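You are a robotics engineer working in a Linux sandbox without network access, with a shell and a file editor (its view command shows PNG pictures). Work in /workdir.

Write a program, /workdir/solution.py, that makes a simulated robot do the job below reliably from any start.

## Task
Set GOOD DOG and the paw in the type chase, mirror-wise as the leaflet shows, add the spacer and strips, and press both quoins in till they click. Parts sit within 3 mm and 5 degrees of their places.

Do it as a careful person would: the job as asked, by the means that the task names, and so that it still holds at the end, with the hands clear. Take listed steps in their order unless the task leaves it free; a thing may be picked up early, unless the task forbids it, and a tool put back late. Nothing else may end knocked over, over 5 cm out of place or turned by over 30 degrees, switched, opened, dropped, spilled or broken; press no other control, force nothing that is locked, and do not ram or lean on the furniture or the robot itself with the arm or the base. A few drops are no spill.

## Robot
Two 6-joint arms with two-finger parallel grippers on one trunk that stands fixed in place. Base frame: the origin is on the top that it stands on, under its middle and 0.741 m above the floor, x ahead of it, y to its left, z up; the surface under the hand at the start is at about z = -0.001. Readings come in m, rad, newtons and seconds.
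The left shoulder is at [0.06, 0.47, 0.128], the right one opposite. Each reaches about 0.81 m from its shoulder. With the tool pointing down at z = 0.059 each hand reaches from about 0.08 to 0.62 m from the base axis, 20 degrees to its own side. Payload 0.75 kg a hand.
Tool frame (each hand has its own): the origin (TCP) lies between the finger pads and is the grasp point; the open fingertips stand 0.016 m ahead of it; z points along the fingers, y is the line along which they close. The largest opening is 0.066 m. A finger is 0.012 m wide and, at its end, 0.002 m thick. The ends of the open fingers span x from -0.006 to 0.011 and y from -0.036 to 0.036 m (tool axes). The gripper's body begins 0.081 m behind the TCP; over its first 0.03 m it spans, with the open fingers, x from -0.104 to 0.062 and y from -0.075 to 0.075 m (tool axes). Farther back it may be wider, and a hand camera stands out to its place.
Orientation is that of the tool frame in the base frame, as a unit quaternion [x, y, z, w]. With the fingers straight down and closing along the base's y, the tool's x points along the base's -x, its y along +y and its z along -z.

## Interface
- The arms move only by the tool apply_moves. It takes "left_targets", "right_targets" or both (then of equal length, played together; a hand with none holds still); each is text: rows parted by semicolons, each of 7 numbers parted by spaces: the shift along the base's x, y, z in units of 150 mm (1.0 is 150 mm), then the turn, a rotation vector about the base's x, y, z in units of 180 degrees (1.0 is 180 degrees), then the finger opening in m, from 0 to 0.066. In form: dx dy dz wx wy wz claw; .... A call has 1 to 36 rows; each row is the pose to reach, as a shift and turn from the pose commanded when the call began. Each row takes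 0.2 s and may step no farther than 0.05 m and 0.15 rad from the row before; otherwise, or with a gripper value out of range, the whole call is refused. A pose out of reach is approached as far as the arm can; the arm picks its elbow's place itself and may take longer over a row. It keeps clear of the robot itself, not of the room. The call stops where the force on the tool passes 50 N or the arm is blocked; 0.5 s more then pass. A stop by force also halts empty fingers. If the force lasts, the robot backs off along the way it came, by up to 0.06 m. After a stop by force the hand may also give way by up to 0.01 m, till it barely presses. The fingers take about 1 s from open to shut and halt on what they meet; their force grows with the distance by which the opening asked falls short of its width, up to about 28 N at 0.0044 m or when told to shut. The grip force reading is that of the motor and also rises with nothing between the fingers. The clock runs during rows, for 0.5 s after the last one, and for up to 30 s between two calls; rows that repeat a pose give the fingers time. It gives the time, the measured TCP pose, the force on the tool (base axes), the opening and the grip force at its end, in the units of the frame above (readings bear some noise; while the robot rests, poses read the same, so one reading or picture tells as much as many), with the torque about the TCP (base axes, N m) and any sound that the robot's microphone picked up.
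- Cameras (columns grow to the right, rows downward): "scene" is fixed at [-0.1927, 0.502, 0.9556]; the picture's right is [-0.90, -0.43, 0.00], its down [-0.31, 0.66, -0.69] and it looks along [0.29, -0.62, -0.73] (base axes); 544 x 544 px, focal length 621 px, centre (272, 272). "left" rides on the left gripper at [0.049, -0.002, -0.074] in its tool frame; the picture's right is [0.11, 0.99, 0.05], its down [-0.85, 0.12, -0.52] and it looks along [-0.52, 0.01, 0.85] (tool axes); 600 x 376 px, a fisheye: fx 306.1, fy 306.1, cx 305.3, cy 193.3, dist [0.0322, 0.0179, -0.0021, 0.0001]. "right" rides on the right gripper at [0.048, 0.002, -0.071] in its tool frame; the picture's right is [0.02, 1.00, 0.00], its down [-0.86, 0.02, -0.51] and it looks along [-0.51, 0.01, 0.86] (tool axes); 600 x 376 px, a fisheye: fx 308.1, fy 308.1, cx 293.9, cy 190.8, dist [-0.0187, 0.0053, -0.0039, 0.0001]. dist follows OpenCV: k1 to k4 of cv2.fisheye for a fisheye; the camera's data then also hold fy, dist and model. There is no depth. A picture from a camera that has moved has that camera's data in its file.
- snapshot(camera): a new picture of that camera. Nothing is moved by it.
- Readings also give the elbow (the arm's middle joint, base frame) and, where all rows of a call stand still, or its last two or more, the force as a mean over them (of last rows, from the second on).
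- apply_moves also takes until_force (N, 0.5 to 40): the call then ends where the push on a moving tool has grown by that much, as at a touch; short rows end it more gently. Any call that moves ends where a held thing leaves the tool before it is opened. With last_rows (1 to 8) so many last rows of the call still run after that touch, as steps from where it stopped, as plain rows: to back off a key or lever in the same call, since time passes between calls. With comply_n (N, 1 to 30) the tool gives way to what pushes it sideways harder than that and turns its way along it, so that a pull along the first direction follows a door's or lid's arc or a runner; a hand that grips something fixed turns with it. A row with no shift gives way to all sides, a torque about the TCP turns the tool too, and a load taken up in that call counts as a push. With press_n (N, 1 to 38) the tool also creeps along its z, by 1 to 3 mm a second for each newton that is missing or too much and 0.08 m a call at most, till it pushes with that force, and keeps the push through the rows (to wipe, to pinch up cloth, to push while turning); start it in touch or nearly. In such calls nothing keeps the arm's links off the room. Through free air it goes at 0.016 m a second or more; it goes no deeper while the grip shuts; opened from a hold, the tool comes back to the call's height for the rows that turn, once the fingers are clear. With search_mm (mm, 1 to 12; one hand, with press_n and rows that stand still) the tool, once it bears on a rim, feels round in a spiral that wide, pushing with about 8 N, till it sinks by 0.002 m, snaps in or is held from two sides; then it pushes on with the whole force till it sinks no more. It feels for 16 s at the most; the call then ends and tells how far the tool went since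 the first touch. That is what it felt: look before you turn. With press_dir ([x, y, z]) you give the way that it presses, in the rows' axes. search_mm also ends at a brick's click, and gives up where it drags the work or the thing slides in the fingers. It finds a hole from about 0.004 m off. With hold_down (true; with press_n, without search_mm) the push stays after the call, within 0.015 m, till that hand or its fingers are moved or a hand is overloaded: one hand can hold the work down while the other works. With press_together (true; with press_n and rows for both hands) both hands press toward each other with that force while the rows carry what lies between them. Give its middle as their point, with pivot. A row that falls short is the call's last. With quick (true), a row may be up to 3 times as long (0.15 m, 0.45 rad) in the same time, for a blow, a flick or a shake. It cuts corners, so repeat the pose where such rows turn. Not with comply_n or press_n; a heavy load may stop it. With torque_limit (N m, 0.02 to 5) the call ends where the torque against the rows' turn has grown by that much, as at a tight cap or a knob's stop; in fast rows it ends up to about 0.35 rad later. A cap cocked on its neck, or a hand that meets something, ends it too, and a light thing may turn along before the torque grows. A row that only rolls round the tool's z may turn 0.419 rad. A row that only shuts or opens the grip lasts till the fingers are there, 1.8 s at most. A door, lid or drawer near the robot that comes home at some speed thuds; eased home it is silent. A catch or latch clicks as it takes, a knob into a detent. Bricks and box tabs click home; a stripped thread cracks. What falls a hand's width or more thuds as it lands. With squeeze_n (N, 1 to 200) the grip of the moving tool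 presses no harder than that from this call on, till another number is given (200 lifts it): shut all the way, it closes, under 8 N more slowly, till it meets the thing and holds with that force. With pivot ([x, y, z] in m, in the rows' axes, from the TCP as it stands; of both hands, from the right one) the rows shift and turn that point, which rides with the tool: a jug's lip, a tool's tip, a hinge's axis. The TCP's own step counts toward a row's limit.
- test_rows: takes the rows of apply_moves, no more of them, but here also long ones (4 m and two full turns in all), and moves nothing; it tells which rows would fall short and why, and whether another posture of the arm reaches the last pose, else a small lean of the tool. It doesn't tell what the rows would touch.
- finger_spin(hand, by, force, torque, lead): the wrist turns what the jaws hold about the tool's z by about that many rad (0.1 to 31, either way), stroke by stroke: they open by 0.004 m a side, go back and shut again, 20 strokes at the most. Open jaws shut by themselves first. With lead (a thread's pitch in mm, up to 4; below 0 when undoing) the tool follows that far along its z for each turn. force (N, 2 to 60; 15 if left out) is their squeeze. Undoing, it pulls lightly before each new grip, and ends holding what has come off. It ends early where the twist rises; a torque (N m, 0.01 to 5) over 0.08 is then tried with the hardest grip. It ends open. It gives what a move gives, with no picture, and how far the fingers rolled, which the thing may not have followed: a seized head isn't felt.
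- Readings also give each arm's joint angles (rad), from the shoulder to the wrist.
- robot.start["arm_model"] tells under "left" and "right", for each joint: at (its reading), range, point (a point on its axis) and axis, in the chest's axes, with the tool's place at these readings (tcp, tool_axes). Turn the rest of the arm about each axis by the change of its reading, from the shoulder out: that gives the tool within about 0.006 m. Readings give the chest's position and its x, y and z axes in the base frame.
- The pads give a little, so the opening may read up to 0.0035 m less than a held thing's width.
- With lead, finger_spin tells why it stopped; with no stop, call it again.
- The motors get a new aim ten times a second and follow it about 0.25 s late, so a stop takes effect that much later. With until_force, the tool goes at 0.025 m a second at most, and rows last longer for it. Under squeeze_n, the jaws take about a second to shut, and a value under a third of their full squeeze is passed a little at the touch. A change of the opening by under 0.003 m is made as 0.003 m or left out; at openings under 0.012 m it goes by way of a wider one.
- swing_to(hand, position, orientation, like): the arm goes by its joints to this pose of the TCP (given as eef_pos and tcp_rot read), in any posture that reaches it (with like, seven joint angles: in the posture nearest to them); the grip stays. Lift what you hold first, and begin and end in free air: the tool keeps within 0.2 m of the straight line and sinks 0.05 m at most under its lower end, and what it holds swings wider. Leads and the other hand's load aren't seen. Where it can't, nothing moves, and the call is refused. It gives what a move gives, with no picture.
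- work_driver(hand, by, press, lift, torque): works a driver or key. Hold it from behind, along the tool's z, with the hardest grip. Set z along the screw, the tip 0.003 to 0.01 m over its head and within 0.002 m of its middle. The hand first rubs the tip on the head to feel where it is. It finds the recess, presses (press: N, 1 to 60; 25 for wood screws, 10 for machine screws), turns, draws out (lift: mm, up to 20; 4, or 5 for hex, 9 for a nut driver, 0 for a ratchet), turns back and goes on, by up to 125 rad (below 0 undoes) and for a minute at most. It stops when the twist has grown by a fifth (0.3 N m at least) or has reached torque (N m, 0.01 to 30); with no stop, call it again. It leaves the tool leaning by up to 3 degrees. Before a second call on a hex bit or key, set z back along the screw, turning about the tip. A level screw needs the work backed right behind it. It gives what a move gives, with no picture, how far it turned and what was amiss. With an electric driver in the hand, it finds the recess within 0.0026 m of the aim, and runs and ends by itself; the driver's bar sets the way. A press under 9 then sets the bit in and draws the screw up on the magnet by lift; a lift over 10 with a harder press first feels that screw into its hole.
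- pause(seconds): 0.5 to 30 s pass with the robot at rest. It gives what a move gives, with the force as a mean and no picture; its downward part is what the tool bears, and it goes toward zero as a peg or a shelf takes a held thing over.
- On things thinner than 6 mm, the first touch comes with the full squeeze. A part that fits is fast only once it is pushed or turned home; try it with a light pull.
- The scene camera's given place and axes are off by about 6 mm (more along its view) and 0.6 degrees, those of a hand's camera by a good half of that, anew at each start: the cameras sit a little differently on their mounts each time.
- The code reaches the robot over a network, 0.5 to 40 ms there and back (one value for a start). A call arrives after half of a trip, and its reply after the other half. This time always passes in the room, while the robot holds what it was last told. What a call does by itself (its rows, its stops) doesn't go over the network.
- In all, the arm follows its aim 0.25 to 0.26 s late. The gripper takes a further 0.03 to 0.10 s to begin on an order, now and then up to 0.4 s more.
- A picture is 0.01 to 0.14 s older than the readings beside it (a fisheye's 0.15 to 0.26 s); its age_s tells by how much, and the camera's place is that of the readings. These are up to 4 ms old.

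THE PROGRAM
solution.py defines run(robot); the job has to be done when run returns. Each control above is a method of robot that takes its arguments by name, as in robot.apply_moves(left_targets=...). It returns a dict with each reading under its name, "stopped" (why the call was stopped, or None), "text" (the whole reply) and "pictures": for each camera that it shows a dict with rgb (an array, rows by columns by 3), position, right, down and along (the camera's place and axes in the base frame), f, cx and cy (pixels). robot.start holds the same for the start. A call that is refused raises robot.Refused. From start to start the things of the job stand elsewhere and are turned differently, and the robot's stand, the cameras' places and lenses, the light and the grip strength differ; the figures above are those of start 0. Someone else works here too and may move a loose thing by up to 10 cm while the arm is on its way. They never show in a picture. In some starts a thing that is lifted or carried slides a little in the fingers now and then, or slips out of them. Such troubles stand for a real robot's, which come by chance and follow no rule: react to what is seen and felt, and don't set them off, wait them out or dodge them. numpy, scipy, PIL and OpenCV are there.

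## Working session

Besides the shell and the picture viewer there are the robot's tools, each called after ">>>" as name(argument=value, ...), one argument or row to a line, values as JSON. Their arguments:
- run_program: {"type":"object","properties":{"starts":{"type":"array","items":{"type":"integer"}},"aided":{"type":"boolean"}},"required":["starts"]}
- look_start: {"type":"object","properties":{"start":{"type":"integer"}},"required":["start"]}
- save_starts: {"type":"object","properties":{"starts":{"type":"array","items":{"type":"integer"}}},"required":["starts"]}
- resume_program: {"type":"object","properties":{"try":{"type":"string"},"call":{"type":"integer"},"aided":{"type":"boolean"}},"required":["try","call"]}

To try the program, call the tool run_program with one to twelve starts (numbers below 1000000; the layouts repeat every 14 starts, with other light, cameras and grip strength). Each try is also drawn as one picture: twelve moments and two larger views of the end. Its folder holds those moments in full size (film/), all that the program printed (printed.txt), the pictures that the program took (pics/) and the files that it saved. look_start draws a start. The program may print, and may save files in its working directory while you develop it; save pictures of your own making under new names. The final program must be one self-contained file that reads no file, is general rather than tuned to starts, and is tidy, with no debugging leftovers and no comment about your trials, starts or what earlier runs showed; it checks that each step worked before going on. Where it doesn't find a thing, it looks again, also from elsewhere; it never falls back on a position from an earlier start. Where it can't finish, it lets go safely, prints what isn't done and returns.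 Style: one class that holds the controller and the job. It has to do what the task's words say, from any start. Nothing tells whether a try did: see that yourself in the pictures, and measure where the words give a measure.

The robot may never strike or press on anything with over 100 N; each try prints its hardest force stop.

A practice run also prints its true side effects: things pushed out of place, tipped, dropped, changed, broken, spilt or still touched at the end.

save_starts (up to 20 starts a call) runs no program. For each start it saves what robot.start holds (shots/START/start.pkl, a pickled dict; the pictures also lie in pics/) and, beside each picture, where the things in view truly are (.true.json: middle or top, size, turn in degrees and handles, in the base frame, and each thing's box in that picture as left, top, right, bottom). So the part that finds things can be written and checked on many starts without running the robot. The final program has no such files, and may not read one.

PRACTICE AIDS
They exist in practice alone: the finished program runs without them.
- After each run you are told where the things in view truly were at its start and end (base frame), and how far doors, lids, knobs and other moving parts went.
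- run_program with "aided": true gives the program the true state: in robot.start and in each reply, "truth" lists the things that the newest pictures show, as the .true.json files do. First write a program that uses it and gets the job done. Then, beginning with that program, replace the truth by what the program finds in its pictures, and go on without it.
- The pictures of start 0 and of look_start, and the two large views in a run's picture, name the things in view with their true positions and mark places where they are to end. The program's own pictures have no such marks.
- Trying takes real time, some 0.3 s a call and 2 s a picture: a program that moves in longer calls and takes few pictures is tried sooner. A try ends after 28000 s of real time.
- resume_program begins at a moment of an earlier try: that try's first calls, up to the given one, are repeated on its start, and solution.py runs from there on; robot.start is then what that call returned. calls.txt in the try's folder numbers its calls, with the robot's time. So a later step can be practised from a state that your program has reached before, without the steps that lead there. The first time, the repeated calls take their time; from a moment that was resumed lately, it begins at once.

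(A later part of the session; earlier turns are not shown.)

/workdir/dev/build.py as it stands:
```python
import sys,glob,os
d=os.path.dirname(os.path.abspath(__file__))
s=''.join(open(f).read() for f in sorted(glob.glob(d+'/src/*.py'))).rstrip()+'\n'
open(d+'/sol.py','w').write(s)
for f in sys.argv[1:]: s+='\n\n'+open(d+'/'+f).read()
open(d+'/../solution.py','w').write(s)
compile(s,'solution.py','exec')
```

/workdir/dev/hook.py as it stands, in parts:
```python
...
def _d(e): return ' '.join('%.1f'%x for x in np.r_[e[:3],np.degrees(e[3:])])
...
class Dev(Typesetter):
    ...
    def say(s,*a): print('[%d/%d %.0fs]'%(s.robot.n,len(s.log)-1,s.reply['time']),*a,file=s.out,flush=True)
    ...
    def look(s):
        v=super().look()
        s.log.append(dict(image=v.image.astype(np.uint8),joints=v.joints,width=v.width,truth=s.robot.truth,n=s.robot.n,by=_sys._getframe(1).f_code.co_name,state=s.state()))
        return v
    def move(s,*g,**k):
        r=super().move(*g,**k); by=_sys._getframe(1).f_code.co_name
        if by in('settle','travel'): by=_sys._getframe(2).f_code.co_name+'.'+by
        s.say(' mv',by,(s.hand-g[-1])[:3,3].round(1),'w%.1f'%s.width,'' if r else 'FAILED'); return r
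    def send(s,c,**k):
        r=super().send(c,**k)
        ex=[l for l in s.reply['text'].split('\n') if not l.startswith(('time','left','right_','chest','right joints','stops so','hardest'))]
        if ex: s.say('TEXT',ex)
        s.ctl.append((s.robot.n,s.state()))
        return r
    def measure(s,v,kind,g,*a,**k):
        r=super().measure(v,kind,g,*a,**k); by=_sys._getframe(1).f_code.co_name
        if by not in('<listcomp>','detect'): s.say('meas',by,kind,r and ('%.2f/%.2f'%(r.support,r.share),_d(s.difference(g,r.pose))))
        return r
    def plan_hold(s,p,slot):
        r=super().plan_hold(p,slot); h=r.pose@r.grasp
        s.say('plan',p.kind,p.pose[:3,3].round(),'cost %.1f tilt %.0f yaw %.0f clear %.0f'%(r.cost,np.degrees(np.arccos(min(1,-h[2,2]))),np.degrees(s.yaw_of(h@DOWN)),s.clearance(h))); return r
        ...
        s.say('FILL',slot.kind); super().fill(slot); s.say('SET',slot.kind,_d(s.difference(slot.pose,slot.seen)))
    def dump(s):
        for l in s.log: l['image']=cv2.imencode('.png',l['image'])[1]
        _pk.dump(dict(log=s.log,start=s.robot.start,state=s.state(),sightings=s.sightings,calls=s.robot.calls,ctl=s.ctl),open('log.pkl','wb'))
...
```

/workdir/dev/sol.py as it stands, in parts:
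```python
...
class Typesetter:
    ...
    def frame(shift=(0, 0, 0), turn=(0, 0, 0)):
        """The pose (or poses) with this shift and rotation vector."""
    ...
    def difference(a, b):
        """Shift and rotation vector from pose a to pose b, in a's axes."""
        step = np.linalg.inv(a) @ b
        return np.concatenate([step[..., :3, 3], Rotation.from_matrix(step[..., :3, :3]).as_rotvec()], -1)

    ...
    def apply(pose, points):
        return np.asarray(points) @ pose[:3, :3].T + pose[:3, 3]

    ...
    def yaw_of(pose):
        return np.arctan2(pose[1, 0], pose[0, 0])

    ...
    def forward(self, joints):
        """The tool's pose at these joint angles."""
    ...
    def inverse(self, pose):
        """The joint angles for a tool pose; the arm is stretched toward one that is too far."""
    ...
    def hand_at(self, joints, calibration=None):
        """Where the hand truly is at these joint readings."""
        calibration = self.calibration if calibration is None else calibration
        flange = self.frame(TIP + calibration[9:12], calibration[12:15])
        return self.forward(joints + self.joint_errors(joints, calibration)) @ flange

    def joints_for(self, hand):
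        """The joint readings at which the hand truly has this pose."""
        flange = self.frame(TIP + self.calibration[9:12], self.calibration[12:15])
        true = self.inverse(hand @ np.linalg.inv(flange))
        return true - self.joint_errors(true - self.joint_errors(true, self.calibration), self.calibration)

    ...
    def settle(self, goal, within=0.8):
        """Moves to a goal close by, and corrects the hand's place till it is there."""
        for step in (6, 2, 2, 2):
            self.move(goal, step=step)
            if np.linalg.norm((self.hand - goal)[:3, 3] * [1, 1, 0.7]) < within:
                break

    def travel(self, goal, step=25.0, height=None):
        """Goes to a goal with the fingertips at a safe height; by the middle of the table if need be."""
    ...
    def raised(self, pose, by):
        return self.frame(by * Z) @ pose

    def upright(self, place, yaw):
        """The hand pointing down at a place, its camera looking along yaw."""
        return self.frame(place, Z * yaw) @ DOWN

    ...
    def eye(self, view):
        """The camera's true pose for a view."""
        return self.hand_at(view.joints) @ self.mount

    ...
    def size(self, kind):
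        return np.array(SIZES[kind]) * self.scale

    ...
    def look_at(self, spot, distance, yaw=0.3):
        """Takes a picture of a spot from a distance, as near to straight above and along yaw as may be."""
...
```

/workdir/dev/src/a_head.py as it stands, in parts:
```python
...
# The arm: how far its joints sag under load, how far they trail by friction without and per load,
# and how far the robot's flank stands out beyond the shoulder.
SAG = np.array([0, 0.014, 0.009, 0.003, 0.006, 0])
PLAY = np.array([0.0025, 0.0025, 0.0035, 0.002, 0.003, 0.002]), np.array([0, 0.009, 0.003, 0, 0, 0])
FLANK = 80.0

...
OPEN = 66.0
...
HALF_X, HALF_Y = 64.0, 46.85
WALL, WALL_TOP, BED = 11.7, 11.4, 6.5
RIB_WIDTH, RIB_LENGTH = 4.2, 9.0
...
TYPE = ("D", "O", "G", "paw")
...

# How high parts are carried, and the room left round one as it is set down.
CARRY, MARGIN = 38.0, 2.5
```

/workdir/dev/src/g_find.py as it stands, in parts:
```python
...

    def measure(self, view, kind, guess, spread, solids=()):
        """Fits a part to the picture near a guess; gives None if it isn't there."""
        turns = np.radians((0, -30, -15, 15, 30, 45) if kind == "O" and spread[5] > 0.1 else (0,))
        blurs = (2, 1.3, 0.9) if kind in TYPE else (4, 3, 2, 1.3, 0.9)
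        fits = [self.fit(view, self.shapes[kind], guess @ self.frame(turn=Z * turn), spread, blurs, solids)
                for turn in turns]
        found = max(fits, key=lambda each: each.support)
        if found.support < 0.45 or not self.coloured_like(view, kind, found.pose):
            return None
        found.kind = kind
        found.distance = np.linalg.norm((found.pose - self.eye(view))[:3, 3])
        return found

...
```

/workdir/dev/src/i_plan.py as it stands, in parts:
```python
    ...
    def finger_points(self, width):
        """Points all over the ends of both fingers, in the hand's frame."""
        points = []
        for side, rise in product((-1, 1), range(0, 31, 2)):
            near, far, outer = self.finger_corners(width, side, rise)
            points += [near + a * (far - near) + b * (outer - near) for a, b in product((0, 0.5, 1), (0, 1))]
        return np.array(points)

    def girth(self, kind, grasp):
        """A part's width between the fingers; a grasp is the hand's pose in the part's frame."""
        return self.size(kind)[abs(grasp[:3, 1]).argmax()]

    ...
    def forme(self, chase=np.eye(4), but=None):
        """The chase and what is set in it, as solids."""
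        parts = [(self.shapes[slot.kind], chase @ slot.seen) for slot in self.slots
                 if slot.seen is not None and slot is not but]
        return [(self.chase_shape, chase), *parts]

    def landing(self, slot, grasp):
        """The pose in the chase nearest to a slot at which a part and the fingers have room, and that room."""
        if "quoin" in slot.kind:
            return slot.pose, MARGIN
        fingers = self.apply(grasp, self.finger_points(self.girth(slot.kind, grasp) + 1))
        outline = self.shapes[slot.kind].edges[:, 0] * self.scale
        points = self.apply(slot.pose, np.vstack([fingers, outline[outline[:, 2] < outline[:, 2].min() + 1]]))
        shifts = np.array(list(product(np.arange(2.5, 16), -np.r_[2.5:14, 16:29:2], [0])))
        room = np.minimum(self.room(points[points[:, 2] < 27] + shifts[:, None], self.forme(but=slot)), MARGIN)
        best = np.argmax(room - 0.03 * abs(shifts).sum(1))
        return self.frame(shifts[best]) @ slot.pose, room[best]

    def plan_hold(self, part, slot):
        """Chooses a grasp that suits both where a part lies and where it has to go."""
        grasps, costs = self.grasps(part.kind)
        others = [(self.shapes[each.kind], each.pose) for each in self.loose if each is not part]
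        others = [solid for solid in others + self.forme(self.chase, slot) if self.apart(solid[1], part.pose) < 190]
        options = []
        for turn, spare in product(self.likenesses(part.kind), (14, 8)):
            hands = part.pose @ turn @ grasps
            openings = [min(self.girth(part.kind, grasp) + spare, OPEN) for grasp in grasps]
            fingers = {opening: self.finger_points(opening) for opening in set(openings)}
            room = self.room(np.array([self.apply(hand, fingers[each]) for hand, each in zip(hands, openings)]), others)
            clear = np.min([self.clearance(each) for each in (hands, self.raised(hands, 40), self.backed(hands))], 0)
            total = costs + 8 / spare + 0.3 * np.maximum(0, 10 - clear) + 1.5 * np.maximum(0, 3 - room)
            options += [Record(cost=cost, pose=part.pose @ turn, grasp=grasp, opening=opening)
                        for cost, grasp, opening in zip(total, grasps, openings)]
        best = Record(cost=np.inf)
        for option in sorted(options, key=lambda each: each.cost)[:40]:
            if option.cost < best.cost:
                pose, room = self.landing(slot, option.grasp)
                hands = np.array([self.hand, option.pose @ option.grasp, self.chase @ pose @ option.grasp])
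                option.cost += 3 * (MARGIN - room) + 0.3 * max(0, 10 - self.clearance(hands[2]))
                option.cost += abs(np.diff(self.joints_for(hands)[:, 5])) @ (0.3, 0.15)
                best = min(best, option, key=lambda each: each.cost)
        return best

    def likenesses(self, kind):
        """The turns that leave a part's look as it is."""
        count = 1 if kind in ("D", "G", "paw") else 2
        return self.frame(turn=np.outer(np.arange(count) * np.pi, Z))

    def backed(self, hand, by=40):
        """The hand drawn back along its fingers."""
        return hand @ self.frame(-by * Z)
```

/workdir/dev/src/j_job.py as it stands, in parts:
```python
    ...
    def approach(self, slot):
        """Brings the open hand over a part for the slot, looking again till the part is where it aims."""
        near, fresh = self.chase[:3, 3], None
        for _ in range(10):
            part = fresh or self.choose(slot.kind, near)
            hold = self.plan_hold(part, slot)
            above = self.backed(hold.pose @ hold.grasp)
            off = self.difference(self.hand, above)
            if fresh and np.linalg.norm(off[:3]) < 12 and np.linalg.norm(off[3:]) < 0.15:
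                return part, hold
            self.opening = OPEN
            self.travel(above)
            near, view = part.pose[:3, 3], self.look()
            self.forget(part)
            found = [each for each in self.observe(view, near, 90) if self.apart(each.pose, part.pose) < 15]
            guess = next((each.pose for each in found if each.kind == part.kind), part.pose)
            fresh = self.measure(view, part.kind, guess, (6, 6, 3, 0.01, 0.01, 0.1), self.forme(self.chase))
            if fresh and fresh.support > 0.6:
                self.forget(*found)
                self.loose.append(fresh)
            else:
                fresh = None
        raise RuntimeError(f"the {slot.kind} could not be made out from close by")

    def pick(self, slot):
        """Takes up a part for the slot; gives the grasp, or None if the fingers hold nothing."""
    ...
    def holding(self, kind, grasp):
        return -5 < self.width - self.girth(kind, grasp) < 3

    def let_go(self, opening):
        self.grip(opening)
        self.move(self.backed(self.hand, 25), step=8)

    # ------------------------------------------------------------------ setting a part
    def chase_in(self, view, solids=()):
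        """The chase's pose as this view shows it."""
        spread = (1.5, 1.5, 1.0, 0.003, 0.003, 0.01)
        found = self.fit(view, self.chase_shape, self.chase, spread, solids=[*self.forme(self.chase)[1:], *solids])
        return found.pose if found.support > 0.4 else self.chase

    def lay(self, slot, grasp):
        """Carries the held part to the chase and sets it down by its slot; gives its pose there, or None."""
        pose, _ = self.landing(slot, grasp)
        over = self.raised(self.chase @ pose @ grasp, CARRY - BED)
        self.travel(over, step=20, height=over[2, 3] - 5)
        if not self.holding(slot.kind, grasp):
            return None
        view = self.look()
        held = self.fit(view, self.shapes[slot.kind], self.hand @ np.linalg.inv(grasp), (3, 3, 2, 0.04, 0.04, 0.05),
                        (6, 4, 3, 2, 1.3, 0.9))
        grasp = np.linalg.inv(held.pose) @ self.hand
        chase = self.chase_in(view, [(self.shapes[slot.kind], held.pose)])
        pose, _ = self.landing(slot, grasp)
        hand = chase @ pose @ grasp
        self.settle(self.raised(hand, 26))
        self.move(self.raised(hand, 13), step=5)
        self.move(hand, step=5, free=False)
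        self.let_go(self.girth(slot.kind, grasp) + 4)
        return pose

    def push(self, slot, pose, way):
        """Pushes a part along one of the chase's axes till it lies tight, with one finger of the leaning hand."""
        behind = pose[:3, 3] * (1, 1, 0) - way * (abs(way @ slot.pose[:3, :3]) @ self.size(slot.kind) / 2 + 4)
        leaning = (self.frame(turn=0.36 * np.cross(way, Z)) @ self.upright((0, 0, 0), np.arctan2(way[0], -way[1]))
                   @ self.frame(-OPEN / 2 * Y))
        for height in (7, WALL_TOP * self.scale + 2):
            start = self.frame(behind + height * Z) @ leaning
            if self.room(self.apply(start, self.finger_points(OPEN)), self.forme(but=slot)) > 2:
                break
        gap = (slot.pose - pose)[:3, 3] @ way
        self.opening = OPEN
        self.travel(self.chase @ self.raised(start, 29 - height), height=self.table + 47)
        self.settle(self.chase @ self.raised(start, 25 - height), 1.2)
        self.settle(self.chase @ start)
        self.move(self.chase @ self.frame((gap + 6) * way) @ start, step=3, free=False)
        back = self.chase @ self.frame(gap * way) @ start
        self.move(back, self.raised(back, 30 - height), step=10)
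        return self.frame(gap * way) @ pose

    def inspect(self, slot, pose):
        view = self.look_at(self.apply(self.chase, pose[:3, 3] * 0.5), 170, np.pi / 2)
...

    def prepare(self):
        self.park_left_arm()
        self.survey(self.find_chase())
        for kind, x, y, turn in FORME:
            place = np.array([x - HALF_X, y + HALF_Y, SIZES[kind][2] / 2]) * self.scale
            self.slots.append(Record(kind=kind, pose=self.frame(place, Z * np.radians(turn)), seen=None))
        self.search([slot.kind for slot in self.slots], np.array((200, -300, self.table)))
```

```bash
cd /workdir/dev; python3 - <<'E'
p='src/a_head.py'; t=open(p).read()
t=t.replace("""# and how far the robot's flank stands out beyond the shoulder.
""","""# their stiffness (N mm / rad), and how far the robot's flank stands out beyond the shoulder.
""").replace("FLANK = 80.0","STIFFNESS = 230e3\nFLANK = 80.0").replace("11.7, 11.4, 6.5","11.7, 11.4, 6.2")
t=t.replace("""# How high parts are carried, and the room left round one as it is set down.
CARRY, MARGIN = 38.0, 2.5
""","""# How high parts are carried; the room left round one as it is set down, and behind it for a finger.
CARRY, MARGIN, BEHIND = 38.0, 2.5, 10.5
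""")
open(p,'w').write(t)
p='src/i_plan.py'; t=open(p).read()
a=t.index("        fingers = self.apply(grasp, self.finger_points(self.girth"); b=t.index("    def plan_hold")
t=t[:a]+'''        fingers = self.apply(slot.pose @ grasp, self.finger_points(self.girth(slot.kind, grasp)))
        outline = self.apply(slot.pose, self.shapes[slot.kind].edges[:, 0] * self.scale)
        right, down = np.array([HALF_X, HALF_Y]) * self.scale - (outline[:, :2] * (1, -1)).max(0) - BEHIND
        shifts = np.array(list(product(np.geomspace(MARGIN, min(right, 20), 14),
                                       -np.geomspace(MARGIN, min(down, 20), 14), [0])))
        rooms = [self.room(points + shifts[:, None], self.forme(but=slot))
                 for points in (outline[outline[:, 2] < 1], fingers[fingers[:, 2] < 27])]
        lack = (1, 0.3) @ np.maximum(0, MARGIN - np.array(rooms))
        best = np.argmin(lack + 0.02 * abs(shifts).sum(1))
        return self.frame(shifts[best]) @ slot.pose, lack[best]

'''+t[b:]
t=t.replace("have room, and that room.","have room; and what room lacks.").replace("return slot.pose, MARGIN","return slot.pose, 0.0")
t=t.replace("pose, room = self.landing(slot, option.grasp)","pose, lack = self.landing(slot, option.grasp)").replace("3 * (MARGIN - room)","3 * lack")
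open(p,'w').write(t)

p='src/j_job.py'; t=open(p).read()
t=t.replace('''            if fresh and fresh.support > 0.6:
''','''            if fresh and fresh.kind == "O":
                crosswise = self.measure(view, "O", fresh.pose @ self.frame(turn=Z * np.pi / 2), (1, 1, 1, 0.01, 0.01, 0.02))
                fresh = crosswise if crosswise and crosswise.support > fresh.support else fresh
            if fresh and fresh.support > 0.6:
''')
a=t.index("    def lay(self")
t=t[:a]+'''    def lay(self, slot, grasp):
        """Carries the held part to the chase and sets it down by its slot; gives its pose there, or None."""
        pose, _ = self.landing(slot, grasp)
        over = self.raised(self.chase @ pose @ grasp, CARRY - BED)
        self.travel(over, step=20, height=over[2, 3] - 5)
        if not self.holding(slot.kind, grasp):
            return None
        view = self.look()
        held = self.measure(view, slot.kind, self.hand @ np.linalg.inv(grasp), (3, 3, 2, 0.04, 0.04, 0.05),
                            blurs=(6, 4, 3, 2, 1.3, 0.9))
        if held:
            grasp = np.linalg.inv(held.pose) @ self.hand
        chase = self.chase_in(view, [(self.shapes[slot.kind], self.hand @ np.linalg.inv(grasp))])
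        pose, _ = self.landing(slot, grasp)
        hand = chase @ pose @ grasp
        self.settle(self.raised(hand, 27))
        self.move(self.raised(hand, 13), step=5)
        self.move(hand, step=5, free=False)
        self.let_go(self.girth(slot.kind, grasp) + 4)
        return pose

    def pusher(self, slot, way):
        """The leaning hand in the chase, with its lower fingertip just behind a part."""
        reach, breadth = abs(np.array([way, np.cross(way, Z)]) @ slot.seen[:3, :3]) @ self.size(slot.kind) / 2
        leaning = (self.frame(turn=0.36 * np.cross(way, Z)) @ self.upright((0, 0, 0), np.arctan2(way[0], -way[1]))
                   @ self.frame(-OPEN / 2 * Y))
        options = np.array(list(product((4, 3, 2), (7, 9, 11, 13, 15), breadth * np.array([0, -0.3, 0.3]))))
        tips = slot.seen[:3, 3] * (1, 1, 0) - reach * way + options @ (-way, Z, np.cross(way, Z))
        room = self.room(self.apply(leaning, self.finger_points(OPEN)) + tips[:, None] - Z, self.forme(but=slot))
        return self.frame(tips[np.argmax(np.minimum(room, 2) + abs(options) @ (1.2, -0.4, -0.1))]) @ leaning

    def push(self, slot, way):
        """Pushes a part along one of the chase's axes till it lies tight."""
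        start = self.pusher(slot, way)
        above = self.raised(start, 28 - start[2, 3])
        gap = (slot.pose - slot.seen)[:3, 3] @ way
        self.opening = OPEN
        self.travel(self.chase @ above, height=self.table + 47)
        chase = self.chase_in(self.look())
        self.settle(chase @ self.raised(above, -4), 1.5)
        self.settle(chase @ start, 1.5)
        self.move(chase @ self.frame((gap + 6) * way) @ start, step=3, free=False)
        back = chase @ self.frame(gap * way) @ start
        self.move(back, self.raised(back, 30 - start[2, 3]), step=10)
        slot.seen = self.frame(gap * way) @ slot.seen

    def check(self, view, slots):
        """Measures the parts of these slots in a view."""
        chase = self.chase_in(view)
        for slot in slots:
            found = self.measure(view, slot.kind, chase @ slot.seen, (3, 3, 1, 0.01, 0.01, 0.05),
                                 self.forme(chase, slot), (4, 3, 2, 1.3, 0.9))
            slot.seen = found and np.linalg.inv(chase) @ found.pose

    def inspect(self, *slots):
        self.opening = OPEN
        middle = np.mean([slot.seen[:3, 3] for slot in slots], axis=0)
        self.check(self.look_at(self.apply(self.chase, 0.7 * middle), 175, np.pi / 2), slots)

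    def offset(self, slot):
        """How far a slot's part lies from its place: shift along the chase's axes, and turn."""
        turn = min(np.linalg.norm(self.difference(slot.pose @ each, slot.seen)[3:]) for each in self.likenesses(slot.kind))
        return (slot.seen - slot.pose)[:3, 3], turn

    def fill(self, slot):
        for _ in range(8):
            if slot.seen is None:
                grasp = self.pick(slot)
                slot.seen = None if grasp is None else self.lay(slot, grasp)
                if slot.seen is not None:
                    self.check(self.look(), [slot])
                continue
            shift, turn = self.offset(slot)
            lengthwise = abs(slot.pose[:2, :3]) @ self.size(slot.kind)
            ways = [way for way in ((-X, Y) if lengthwise[0] > lengthwise[1] + 1 else (Y, -X))
                    if shift @ way < -0.8 or turn > 0.03]
            if "quoin" in slot.kind or not ways:
                return
            for way in ways:
                self.push(slot, way)
            self.inspect(slot)
        raise RuntimeError(f"the {slot.kind} could not be set")

    def press(self, slot):
        """Presses a quoin straight down with both fingertips, harder and harder; tells whether it clicked."""
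        length, _, height = self.size(slot.kind)
        tops = np.array([self.upright((*slot.seen[:2, 3], height + 1), self.yaw_of(slot.pose) + turn)
                         for turn in (-np.pi / 2, np.pi / 2)])
        top = tops[abs(self.joints_for(self.chase @ tops)[:, 5]).argmin()]
        self.opening = 0.55 * length
        self.travel(self.chase @ self.raised(top, 25))
        top = self.chase_in(self.look()) @ top
        self.settle(self.raised(top, 5))
        self.move(top, step=2, free=False)
        levers = np.array([(self.hand_at(self.joints + 1e-4 * each) - self.hand)[2, 3] / 1e-4 for each in np.eye(6)])
        touching = self.inverse(self.command)
        for force in range(8, 64, 4):
            done = self.send([self.forward(touching - levers * force / STIFFNESS)] * 4)
            clicked = any(sound in str(self.reply.get("heard")) for sound in ("snap", "click"))
            if clicked or not done or self.reply["right_contact_force"][2] > 42:
                break
        self.send([self.forward(touching)] * 2)
        self.move(self.raised(top, 25), step=8)
        return clicked

'''+t[t.index("    def prepare"):]
t=t.replace('''        self.move(self.backed(self.hand, 25), step=8)
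''','''        self.move(self.backed(self.hand, 20), step=8)
        self.opening = OPEN
        self.move(self.backed(self.hand, 20), step=8)
''')
open(p,'w').write(t)
p='src/g_find.py'; t=open(p).read()
t=t.replace("def measure(self, view, kind, guess, spread, solids=()):","def measure(self, view, kind, guess, spread, solids=(), blurs=None):").replace("blurs = (2, 1.3, 0.9) if kind in TYPE else (4, 3, 2, 1.3, 0.9)","blurs = blurs or (4, 3, 2, 1.3, 0.9)[2 * (kind in TYPE):]")
open(p,'w').write(t)
p='hook.py'; t=open(p).read()
t=t.replace("    def dump(s):","""    def chase_in(s,*a,**k):
        r=super().chase_in(*a,**k); s.say(' chase',_sys._getframe(1).f_code.co_name,_d(s.difference(s.chase,r))); return r
    def pusher(s,slot,way):
        r=super().pusher(slot,way); s.say(' pusher',way[:2],s.offset(slot)[0].round(1),(s.apply(r,33*Y)-slot.seen[:3,3]*(1,1,0)).round(1)); return r
    def dump(s):""")
open(p,'w').write(t)
E
cat > x2.py <<'E'
def main(s):
    s.prepare()
    s.say(round(s.scale,4),s.calibration[15:19],[(p.kind,round(float(p.support),2)) for p in s.loose])
    for slot in s.slots:
        s.fill(slot)
        if 'quoin' in slot.kind: print('click',s.press(slot),end=' ')
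    s.inspect(*s.slots)
    print(np.abs([s.offset(x)[0] for x in s.slots]).max(0))
    s.travel(s.upright((260,-330,250),0.3))
E
python3 build.py hook.py x2.py
```

```text
(no output)
```

>>> run_program(
  starts=[1,2,4,5,8,11],
  aided=true,
)

```text
start 1: the program ran to its end; ended at 834 s after 478 calls; force stops 0; side effects: none; picture: runs/020_start1/film.png
truly, at the start (base frame, m): letter d block middle [0.206, -0.358, 0.008], turned -94.0 degrees; letter o block middle [0.183, -0.137, 0.008], turned -20.0 degrees; letter o block middle [0.197, -0.227, 0.008], turned 80.0 degrees; letter g block middle [0.145, 0.076, 0.008], turned -116.0 degrees; paw type block middle [0.147, -0.252, 0.008], turned 102.0 degrees; letter g block middle [0.261, 0.034, 0.008], turned -145.0 degrees; letter o block middle [0.139, -0.079, 0.008], turned -104.0 degrees; letter d block middle [0.393, -0.335, 0.008], turned -7.0 degrees; blue line spacer middle [0.344, 0.059, 0.005], turned -112.0 degrees; short wooden strip middle [0.331, -0.332, 0.005], turned -68.0 degrees; long wooden strip middle [0.423, 0.024, 0.005], turned -108.0 degrees; short quoin middle [0.407, -0.293, 0.007], turned -101.0 degrees; long quoin middle [0.407, -0.419, 0.007], turned -91.0 degrees; carousel deck middle [0.33, 0.391, 0.091], turned -91.0 degrees; carousel pole middle [0.246, 0.54, 0.059], turned -91.0 degrees; carousel ceiling middle [0.433, 0.574, 0.012], turned -91.0 degrees
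truly, at the end (base frame, m): letter d block middle [0.318, -0.172, 0.014], turned -91.0 degrees; letter o block middle [0.356, -0.121, 0.014], turned -91.0 degrees; letter o block middle [0.356, -0.147, 0.014], turned 89.0 degrees; letter g block middle [0.318, -0.123, 0.014], turned -91.0 degrees; paw type block middle [0.319, -0.098, 0.014], turned -91.0 degrees; letter g block middle [0.356, -0.172, 0.014], turned -91.0 degrees; letter o block middle [0.318, -0.148, 0.014], turned -91.0 degrees; letter d block middle [0.357, -0.097, 0.014], turned -91.0 degrees; blue line spacer middle [0.337, -0.134, 0.011], turned -91.0 degrees; short wooden strip middle [0.336, -0.19, 0.011], turned -1.0 degrees; long wooden strip middle [0.298, -0.141, 0.011], turned -91.0 degrees; short quoin middle [0.336, -0.205, 0.013], turned -91.0 degrees; long quoin middle [0.283, -0.136, 0.013], turned -91.0 degrees; carousel deck middle [0.33, 0.391, 0.091], turned -91.0 degrees; carousel pole middle [0.246, 0.54, 0.059], turned -91.0 degrees; carousel ceiling middle [0.433, 0.574, 0.012], turned -91.0 degrees
click True click True Traceback (most recent call last):
  File "solution.py", line 1171, in run
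    try: main(s)
         ~~~~^^^
  File "solution.py", line 1183, in main
    print(np.abs([s.offset(x)[0] for x in s.slots]).max(0))
                  ~~~~~~~~^^^
  File "solution.py", line 1067, in offset
    turn = min(np.linalg.norm(self.difference(slot.pose @ each, slot.seen)[3:]) for each in self.likenesses(slot.kind))
  File "solution.py", line 1067, in <genexpr>
    turn = min(np.linalg.norm(self.difference(slot.pose @ each, slot.seen)[3:]) for each in self.likenesses(slot.kind))
                              ~~~~~~~~~~~~~~~^^^^^^^^^^^^^^^^^^^^^^^^^^^^^
  File "solution.py", line 114, in difference
    step = np.linalg.inv(a) @ b
           ~~~~~~~~~~~~~~~~~^~~
ValueError: matmul: Input operand 1 does not have enough dimensions (has 0, gufunc core with signature (n?,k),(k,m?)->(n?,m?) requires 1)

real 523 cpu 15 looks 98

start 2: the program ran to its end; ended at 830 s after 468 calls; force stops 0; side effects: none; picture: runs/020_start2/film.png
truly, at the start (base frame, m): letter d block middle [0.213, -0.42, 0.006], turned -99.0 degrees; letter o block middle [0.416, -0.047, 0.006], turned -9.0 degrees; letter o block middle [0.229, -0.225, 0.006], turned 115.0 degrees; letter g block middle [0.218, 0.044, 0.006], turned -117.0 degrees; paw type block middle [0.14, -0.276, 0.006], turned 110.0 degrees; letter g block middle [0.334, 0.057, 0.006], turned 177.0 degrees; letter o block middle [0.32, -0.035, 0.006], turned -83.0 degrees; letter d block middle [0.347, -0.438, 0.006], turned -27.0 degrees; blue line spacer middle [0.493, -0.124, 0.002], turned -79.0 degrees; short wooden strip middle [0.239, -0.313, 0.002], turned -76.0 degrees; long wooden strip middle [0.495, 0.01, 0.002], turned -112.0 degrees; short quoin middle [0.472, -0.235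, 0.005], turned -92.0 degrees; long quoin middle [0.464, -0.29, 0.005], turned -57.0 degrees; carousel pole middle [0.312, 0.505, 0.054], turned -94.0 degrees; carousel pole middle [0.315, 0.541, 0.054], turned -94.0 degrees; carousel pole middle [0.276, 0.507, 0.054], turned -94.0 degrees
truly, at the end (base frame, m): letter d block middle [0.346, -0.213, 0.012], turned -94.0 degrees; letter o block middle [0.388, -0.188, 0.012], turned -94.0 degrees; letter o block middle [0.39, -0.16, 0.012], turned 86.0 degrees; letter g block middle [0.349, -0.16, 0.012], turned -94.0 degrees; paw type block middle [0.351, -0.134, 0.012], turned -94.0 degrees; letter g block middle [0.386, -0.215, 0.012], turned -94.0 degrees; letter o block middle [0.347, -0.187, 0.012], turned -94.0 degrees; letter d block middle [0.392, -0.134, 0.012], turned -94.0 degrees; blue line spacer middle [0.369, -0.174, 0.009], turned -94.0 degrees; short wooden strip middle [0.365, -0.234, 0.009], turned -4.0 degrees; long wooden strip middle [0.327, -0.178, 0.009], turned -94.0 degrees; short quoin middle [0.363, -0.25, 0.012], turned -94.0 degrees; long quoin middle [0.311, -0.173, 0.012], turned -95.0 degrees; carousel pole middle [0.312, 0.505, 0.054], turned -94.0 degrees; carousel pole middle [0.315, 0.541, 0.054], turned -94.0 degrees; carousel pole middle [0.276, 0.507, 0.054], turned -94.0 degrees
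click True click True Traceback (most recent call last):
  File "solution.py", line 1171, in run
    try: main(s)
         ~~~~^^^
  File "solution.py", line 1183, in main
    print(np.abs([s.offset(x)[0] for x in s.slots]).max(0))
                  ~~~~~~~~^^^
  File "solution.py", line 1067, in offset
    turn = min(np.linalg.norm(self.difference(slot.pose @ each, slot.seen)[3:]) for each in self.likenesses(slot.kind))
  File "solution.py", line 1067, in <genexpr>
    turn = min(np.linalg.norm(self.difference(slot.pose @ each, slot.seen)[3:]) for each in self.likenesses(slot.kind))
                              ~~~~~~~~~~~~~~~^^^^^^^^^^^^^^^^^^^^^^^^^^^^^
  File "solution.py", line 114, in difference
    step = np.linalg.inv(a) @ b
           ~~~~~~~~~~~~~~~~~^~~
ValueError: matmul: Input operand 1 does not have enough dimensions (has 0, gufunc core with signature (n?,k),(k,m?)->(n?,m?) requires 1)

real 512 cpu 14 looks 99

start 4: the program ran to its end; ended at 56 s after 48 calls; force stops 0; side effects: none; picture: runs/020_start4/film.png
truly, at the start (base frame, m): letter d block middle [0.059, -0.306, 0.005], turned -90.0 degrees; letter o block middle [0.154, -0.132, 0.005], turned 26.0 degrees; letter o block middle [0.257, -0.285, 0.005], turned 94.0 degrees; letter g block middle [0.141, -0.057, 0.005], turned -57.0 degrees; paw type block middle [0.18, -0.225, 0.005], turned 58.0 degrees; letter g block middle [0.203, -0.02, 0.005], turned 164.0 degrees; letter o block middle [0.317, -0.033, 0.005], turned -82.0 degrees; letter d block middle [0.192, -0.402, 0.005], turned 19.0 degrees; blue line spacer middle [0.406, 0.055, 0.002], turned -98.0 degrees; short wooden strip middle [0.323, -0.294, 0.002], turned -93.0 degrees; long wooden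 strip middle [0.419, -0.076, 0.002], turned -83.0 degrees; short quoin middle [0.412, -0.171, 0.004], turned -80.0 degrees; long quoin middle [0.336, -0.407, 0.004], turned -65.0 degrees; carousel ceiling middle [0.425, 0.566, 0.009], turned -92.0 degrees; carousel pole middle [0.238, 0.534, 0.057], turned -92.0 degrees; carousel deck middle [0.32, 0.384, 0.089], turned -92.0 degrees
truly, at the end (base frame, m): letter d block middle [0.059, -0.306, 0.005], turned -90.0 degrees; letter o block middle [0.154, -0.132, 0.005], turned 26.0 degrees; letter o block middle [0.257, -0.285, 0.005], turned 94.0 degrees; letter g block middle [0.141, -0.057, 0.005], turned -57.0 degrees; paw type block middle [0.18, -0.225, 0.005], turned 58.0 degrees; letter g block middle [0.203, -0.02, 0.005], turned 164.0 degrees; letter o block middle [0.317, -0.033, 0.005], turned -82.0 degrees; letter d block middle [0.192, -0.402, 0.005], turned 19.0 degrees; blue line spacer middle [0.406, 0.055, 0.002], turned -98.0 degrees; short wooden strip middle [0.323, -0.294, 0.002], turned -93.0 degrees; long wooden strip middle [0.419, -0.076, 0.002], turned -83.0 degrees; short quoin middle [0.412, -0.171, 0.004], turned -80.0 degrees; long quoin middle [0.336, -0.407, 0.004], turned -65.0 degrees; carousel ceiling middle [0.425, 0.566, 0.009], turned -92.0 degrees; carousel pole middle [0.238, 0.534, 0.057], turned -92.0 degrees; carousel deck middle [0.32, 0.384, 0.089], turned -92.0 degrees
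Traceback (most recent call last):
  File "solution.py", line 1171, in run
    try: main(s)
         ~~~~^^^
  File "solution.py", line 1180, in main
    s.fill(slot)
    ~~~~~~^^^^^^
  File "solution.py", line 1161, in fill
    s.say('FILL',slot.kind); super().fill(slot); s.say('SET',slot.kind,_d(s.difference(slot.pose,slot.seen)))
                             ~~~~~~~~~~~~^^^^^^
  File "solution.py", line 1073, in fill
    grasp = self.pick(slot)
  File "solution.py", line 973, in pick
    part, hold = self.approach(slot)
                 ~~~~~~~~~~~~~^^^^^^
  File "solution.py", line 969, in approach
    raise RuntimeError(f"the {slot.kind} could not be made out from close by")
RuntimeError: the D could not be made out from close by

real 50 cpu 7 looks 24

start 5: the program ran to its end; ended at 817 s after 463 calls; force stops 0; side effects: none; picture: runs/020_start5/film.png
truly, at the start (base frame, m): letter d block middle [0.114, -0.323, 0.003], turned -84.0 degrees; letter o block middle [0.202, -0.149, 0.003], turned 15.0 degrees; letter o block middle [0.155, -0.275, 0.003], turned 111.0 degrees; letter g block middle [0.272, -0.054, 0.003], turned -82.0 degrees; paw type block middle [0.169, -0.203, 0.003], turned 115.0 degrees; letter g block middle [0.321, -0.055, 0.003], turned -150.0 degrees; letter o block middle [0.283, -0.002, 0.003], turned -98.0 degrees; letter d block middle [0.248, -0.438, 0.003], turned -8.0 degrees; blue line spacer middle [0.351, 0.042, 0.001], turned -102.0 degrees; short wooden strip middle [0.234, -0.297, 0.001], turned -131.0 degrees; long wooden strip middle [0.416, 0.042, 0.001], turned -59.0 degrees; short quoin middle [0.408, -0.27, 0.003], turned -118.0 degrees; long quoin middle [0.402, -0.393, 0.003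], turned -70.0 degrees; carousel pole middle [0.282, 0.528, 0.054], turned -96.0 degrees; carousel pole middle [0.286, 0.564, 0.054], turned -96.0 degrees; carousel pole middle [0.246, 0.532, 0.054], turned -96.0 degrees
truly, at the end (base frame, m): letter d block middle [0.333, -0.119, 0.009], turned -96.0 degrees; letter o block middle [0.33, -0.142, 0.009], turned 84.0 degrees; letter o block middle [0.291, -0.164, 0.009], turned 84.0 degrees; letter g block middle [0.294, -0.141, 0.009], turned -96.0 degrees; paw type block middle [0.296, -0.117, 0.009], turned -96.0 degrees; letter g block middle [0.325, -0.19, 0.009], turned -96.0 degrees; letter o block middle [0.328, -0.166, 0.009], turned -96.0 degrees; letter d block middle [0.289, -0.187, 0.009], turned -96.0 degrees; blue line spacer middle [0.311, -0.153, 0.006], turned -96.0 degrees; short wooden strip middle [0.305, -0.206, 0.006], turned 174.0 degrees; long wooden strip middle [0.416, 0.042, 0.001], turned -59.0 degrees; short quoin middle [0.408, -0.27, 0.003], turned -118.0 degrees; carousel pole middle [0.282, 0.528, 0.054], turned -96.0 degrees; carousel pole middle [0.286, 0.564, 0.054], turned -96.0 degrees; leaflet middle [0.542, -0.306, 0.119], turned -97.0 degrees; carousel pole middle [0.246, 0.532, 0.054], turned -96.0 degrees
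Traceback (most recent call last):
  File "solution.py", line 1171, in run
    try: main(s)
         ~~~~^^^
  File "solution.py", line 1180, in main
    s.fill(slot)
    ~~~~~~^^^^^^
  File "solution.py", line 1161, in fill
    s.say('FILL',slot.kind); super().fill(slot); s.say('SET',slot.kind,_d(s.difference(slot.pose,slot.seen)))
                             ~~~~~~~~~~~~^^^^^^
  File "solution.py", line 1087, in fill
    raise RuntimeError(f"the {slot.kind} could not be set")
RuntimeError: the short strip could not be set

real 514 cpu 15 looks 101

start 8: the program ran to its end; ended at 582 s after 346 calls; force stops 0; side effects: none; picture: runs/020_start8/film.png
truly, at the start (base frame, m): letter d block middle [0.204, -0.325, 0.003], turned -114.0 degrees; letter o block middle [0.172, -0.137, 0.003], turned -30.0 degrees; letter o block middle [0.112, -0.241, 0.003], turned 64.0 degrees; letter g block middle [0.237, 0.048, 0.003], turned -75.0 degrees; paw type block middle [0.157, -0.195, 0.003], turned 81.0 degrees; letter g block middle [0.155, 0.009, 0.003], turned 175.0 degrees; letter o block middle [0.187, -0.053, 0.003], turned -79.0 degrees; letter d block middle [0.166, -0.388, 0.003], turned -17.0 degrees; blue line spacer middle [0.382, 0.021, -0.001], turned -68.0 degrees; short wooden strip middle [0.246, -0.336, -0.001], turned -96.0 degrees; long wooden strip middle [0.379, -0.122, -0.001], turned -79.0 degrees; short quoin middle [0.375, -0.305, 0.002], turned -88.0 degrees; long quoin middle [0.335, -0.452, 0.002], turned -74.0 degrees; blue card dog middle [0.317, 0.136, 0.005], turned 76.0 degrees; red card dog middle [0.269, 0.141, 0.005], turned -97.0 degrees; green card dog middle [0.222, 0.15, 0.005], turned -97.0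 degrees
truly, at the end (base frame, m): letter d block middle [0.327, -0.136, 0.009], turned -101.0 degrees; letter o block middle [0.323, -0.16, 0.009], turned -101.0 degrees; letter o block middle [0.28, -0.18, 0.009], turned 79.0 degrees; letter g block middle [0.285, -0.156, 0.009], turned -101.0 degrees; paw type block middle [0.29, -0.131, 0.009], turned -101.0 degrees; letter g block middle [0.314, -0.21, 0.009], turned -101.0 degrees; letter o block middle [0.318, -0.185, 0.009], turned -101.0 degrees; letter d block middle [0.166, -0.388, 0.003], turned -17.0 degrees; blue line spacer middle [0.302, -0.17, 0.005], turned -101.0 degrees; short wooden strip middle [0.246, -0.336, -0.001], turned -96.0 degrees; long wooden strip middle [0.379, -0.122, -0.001], turned -79.0 degrees; short quoin middle [0.375, -0.305, 0.002], turned -88.0 degrees; long quoin middle [0.335, -0.452, 0.002], turned -74.0 degrees; carousel pole middle [0.325, 0.51, 0.053], turned -101.0 degrees; carousel flag middle [0.286, 0.443, 0.011], turned -11.0 degrees; carousel deck middle [0.383, 0.349, 0.085], turned -101.0 degrees
Traceback (most recent call last):
  File "solution.py", line 1171, in run
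    try: main(s)
         ~~~~^^^
  File "solution.py", line 1180, in main
    s.fill(slot)
    ~~~~~~^^^^^^
  File "solution.py", line 1161, in fill
    s.say('FILL',slot.kind); super().fill(slot); s.say('SET',slot.kind,_d(s.difference(slot.pose,slot.seen)))
                             ~~~~~~~~~~~~^^^^^^
  File "solution.py", line 1073, in fill
    grasp = self.pick(slot)
  File "solution.py", line 973, in pick
    part, hold = self.approach(slot)
                 ~~~~~~~~~~~~~^^^^^^
  File "solution.py", line 969, in approach
    raise RuntimeError(f"the {slot.kind} could not be made out from close by")
RuntimeError: the D could not be made out from close by

real 369 cpu 12 looks 81

start 11: the program ran to its end; ended at 807 s after 453 calls; force stops 0; side effects: none; picture: runs/020_start11/film.png
truly, at the start (base frame, m): letter d block middle [0.068, -0.242, 0.005], turned -66.0 degrees; letter o block middle [0.405, -0.112, 0.005], turned -27.0 degrees; letter o block middle [0.216, -0.299, 0.005], turned 61.0 degrees; letter g block middle [0.185, 0.055, 0.005], turned -89.0 degrees; paw type block middle [0.128, -0.268, 0.005], turned 93.0 degrees; letter g block middle [0.283, 0.083, 0.005], turned 177.0 degrees; letter o block middle [0.146, -0.124, 0.005], turned -116.0 degrees; letter d block middle [0.182, -0.361, 0.005], turned 1.0 degrees; blue line spacer middle [0.356, 0.07, 0.002], turned -97.0 degrees; short wooden strip middle [0.356, -0.272, 0.002], turned -112.0 degrees; long wooden strip middle [0.467, 0.049, 0.002], turned -115.0 degrees; short quoin middle [0.413, -0.26, 0.004], turned -90.0 degrees; long quoin middle [0.381, -0.37, 0.004], turned -69.0 degrees; red card dog middle [0.262, 0.178, 0.007], turned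 -89.0 degrees; blue card dog middle [0.31, 0.179, 0.007], turned 84.0 degrees; green card dog middle [0.214, 0.18, 0.007], turned -89.0 degrees
truly, at the end (base frame, m): letter d block middle [0.314, -0.164, 0.011], turned -93.0 degrees; letter o block middle [0.356, -0.113, 0.011], turned -93.0 degrees; letter o block middle [0.315, -0.139, 0.011], turned 87.0 degrees; letter g block middle [0.316, -0.114, 0.011], turned -93.0 degrees; paw type block middle [0.318, -0.088, 0.011], turned -93.0 degrees; letter g block middle [0.353, -0.165, 0.011], turned -93.0 degrees; letter o block middle [0.354, -0.139, 0.011], turned -93.0 degrees; letter d block middle [0.357, -0.088, 0.011], turned -93.0 degrees; blue line spacer middle [0.335, -0.126, 0.008], turned -93.0 degrees; short wooden strip middle [0.332, -0.184, 0.008], turned 177.0 degrees; long wooden strip middle [0.295, -0.131, 0.008], turned -93.0 degrees; short quoin middle [0.331, -0.199, 0.011], turned -93.0 degrees; long quoin middle [0.28, -0.126, 0.011], turned -93.0 degrees; leaflet middle [0.558, -0.276, 0.12], turned -98.0 degrees; carousel pole middle [0.268, 0.552, 0.053], turned -93.0 degrees; blue card dog middle [0.31, 0.179, 0.007], turned 84.0 degrees
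click True click True Traceback (most recent call last):
  File "solution.py", line 1171, in run
    try: main(s)
         ~~~~^^^
  File "solution.py", line 1183, in main
    print(np.abs([s.offset(x)[0] for x in s.slots]).max(0))
                  ~~~~~~~~^^^
  File "solution.py", line 1067, in offset
    turn = min(np.linalg.norm(self.difference(slot.pose @ each, slot.seen)[3:]) for each in self.likenesses(slot.kind))
  File "solution.py", line 1067, in <genexpr>
    turn = min(np.linalg.norm(self.difference(slot.pose @ each, slot.seen)[3:]) for each in self.likenesses(slot.kind))
                              ~~~~~~~~~~~~~~~^^^^^^^^^^^^^^^^^^^^^^^^^^^^^
  File "solution.py", line 114, in difference
    step = np.linalg.inv(a) @ b
           ~~~~~~~~~~~~~~~~~^~~
ValueError: matmul: Input operand 1 does not have enough dimensions (has 0, gufunc core with signature (n?,k),(k,m?)->(n?,m?) requires 1)

real 516 cpu 14 looks 98
```

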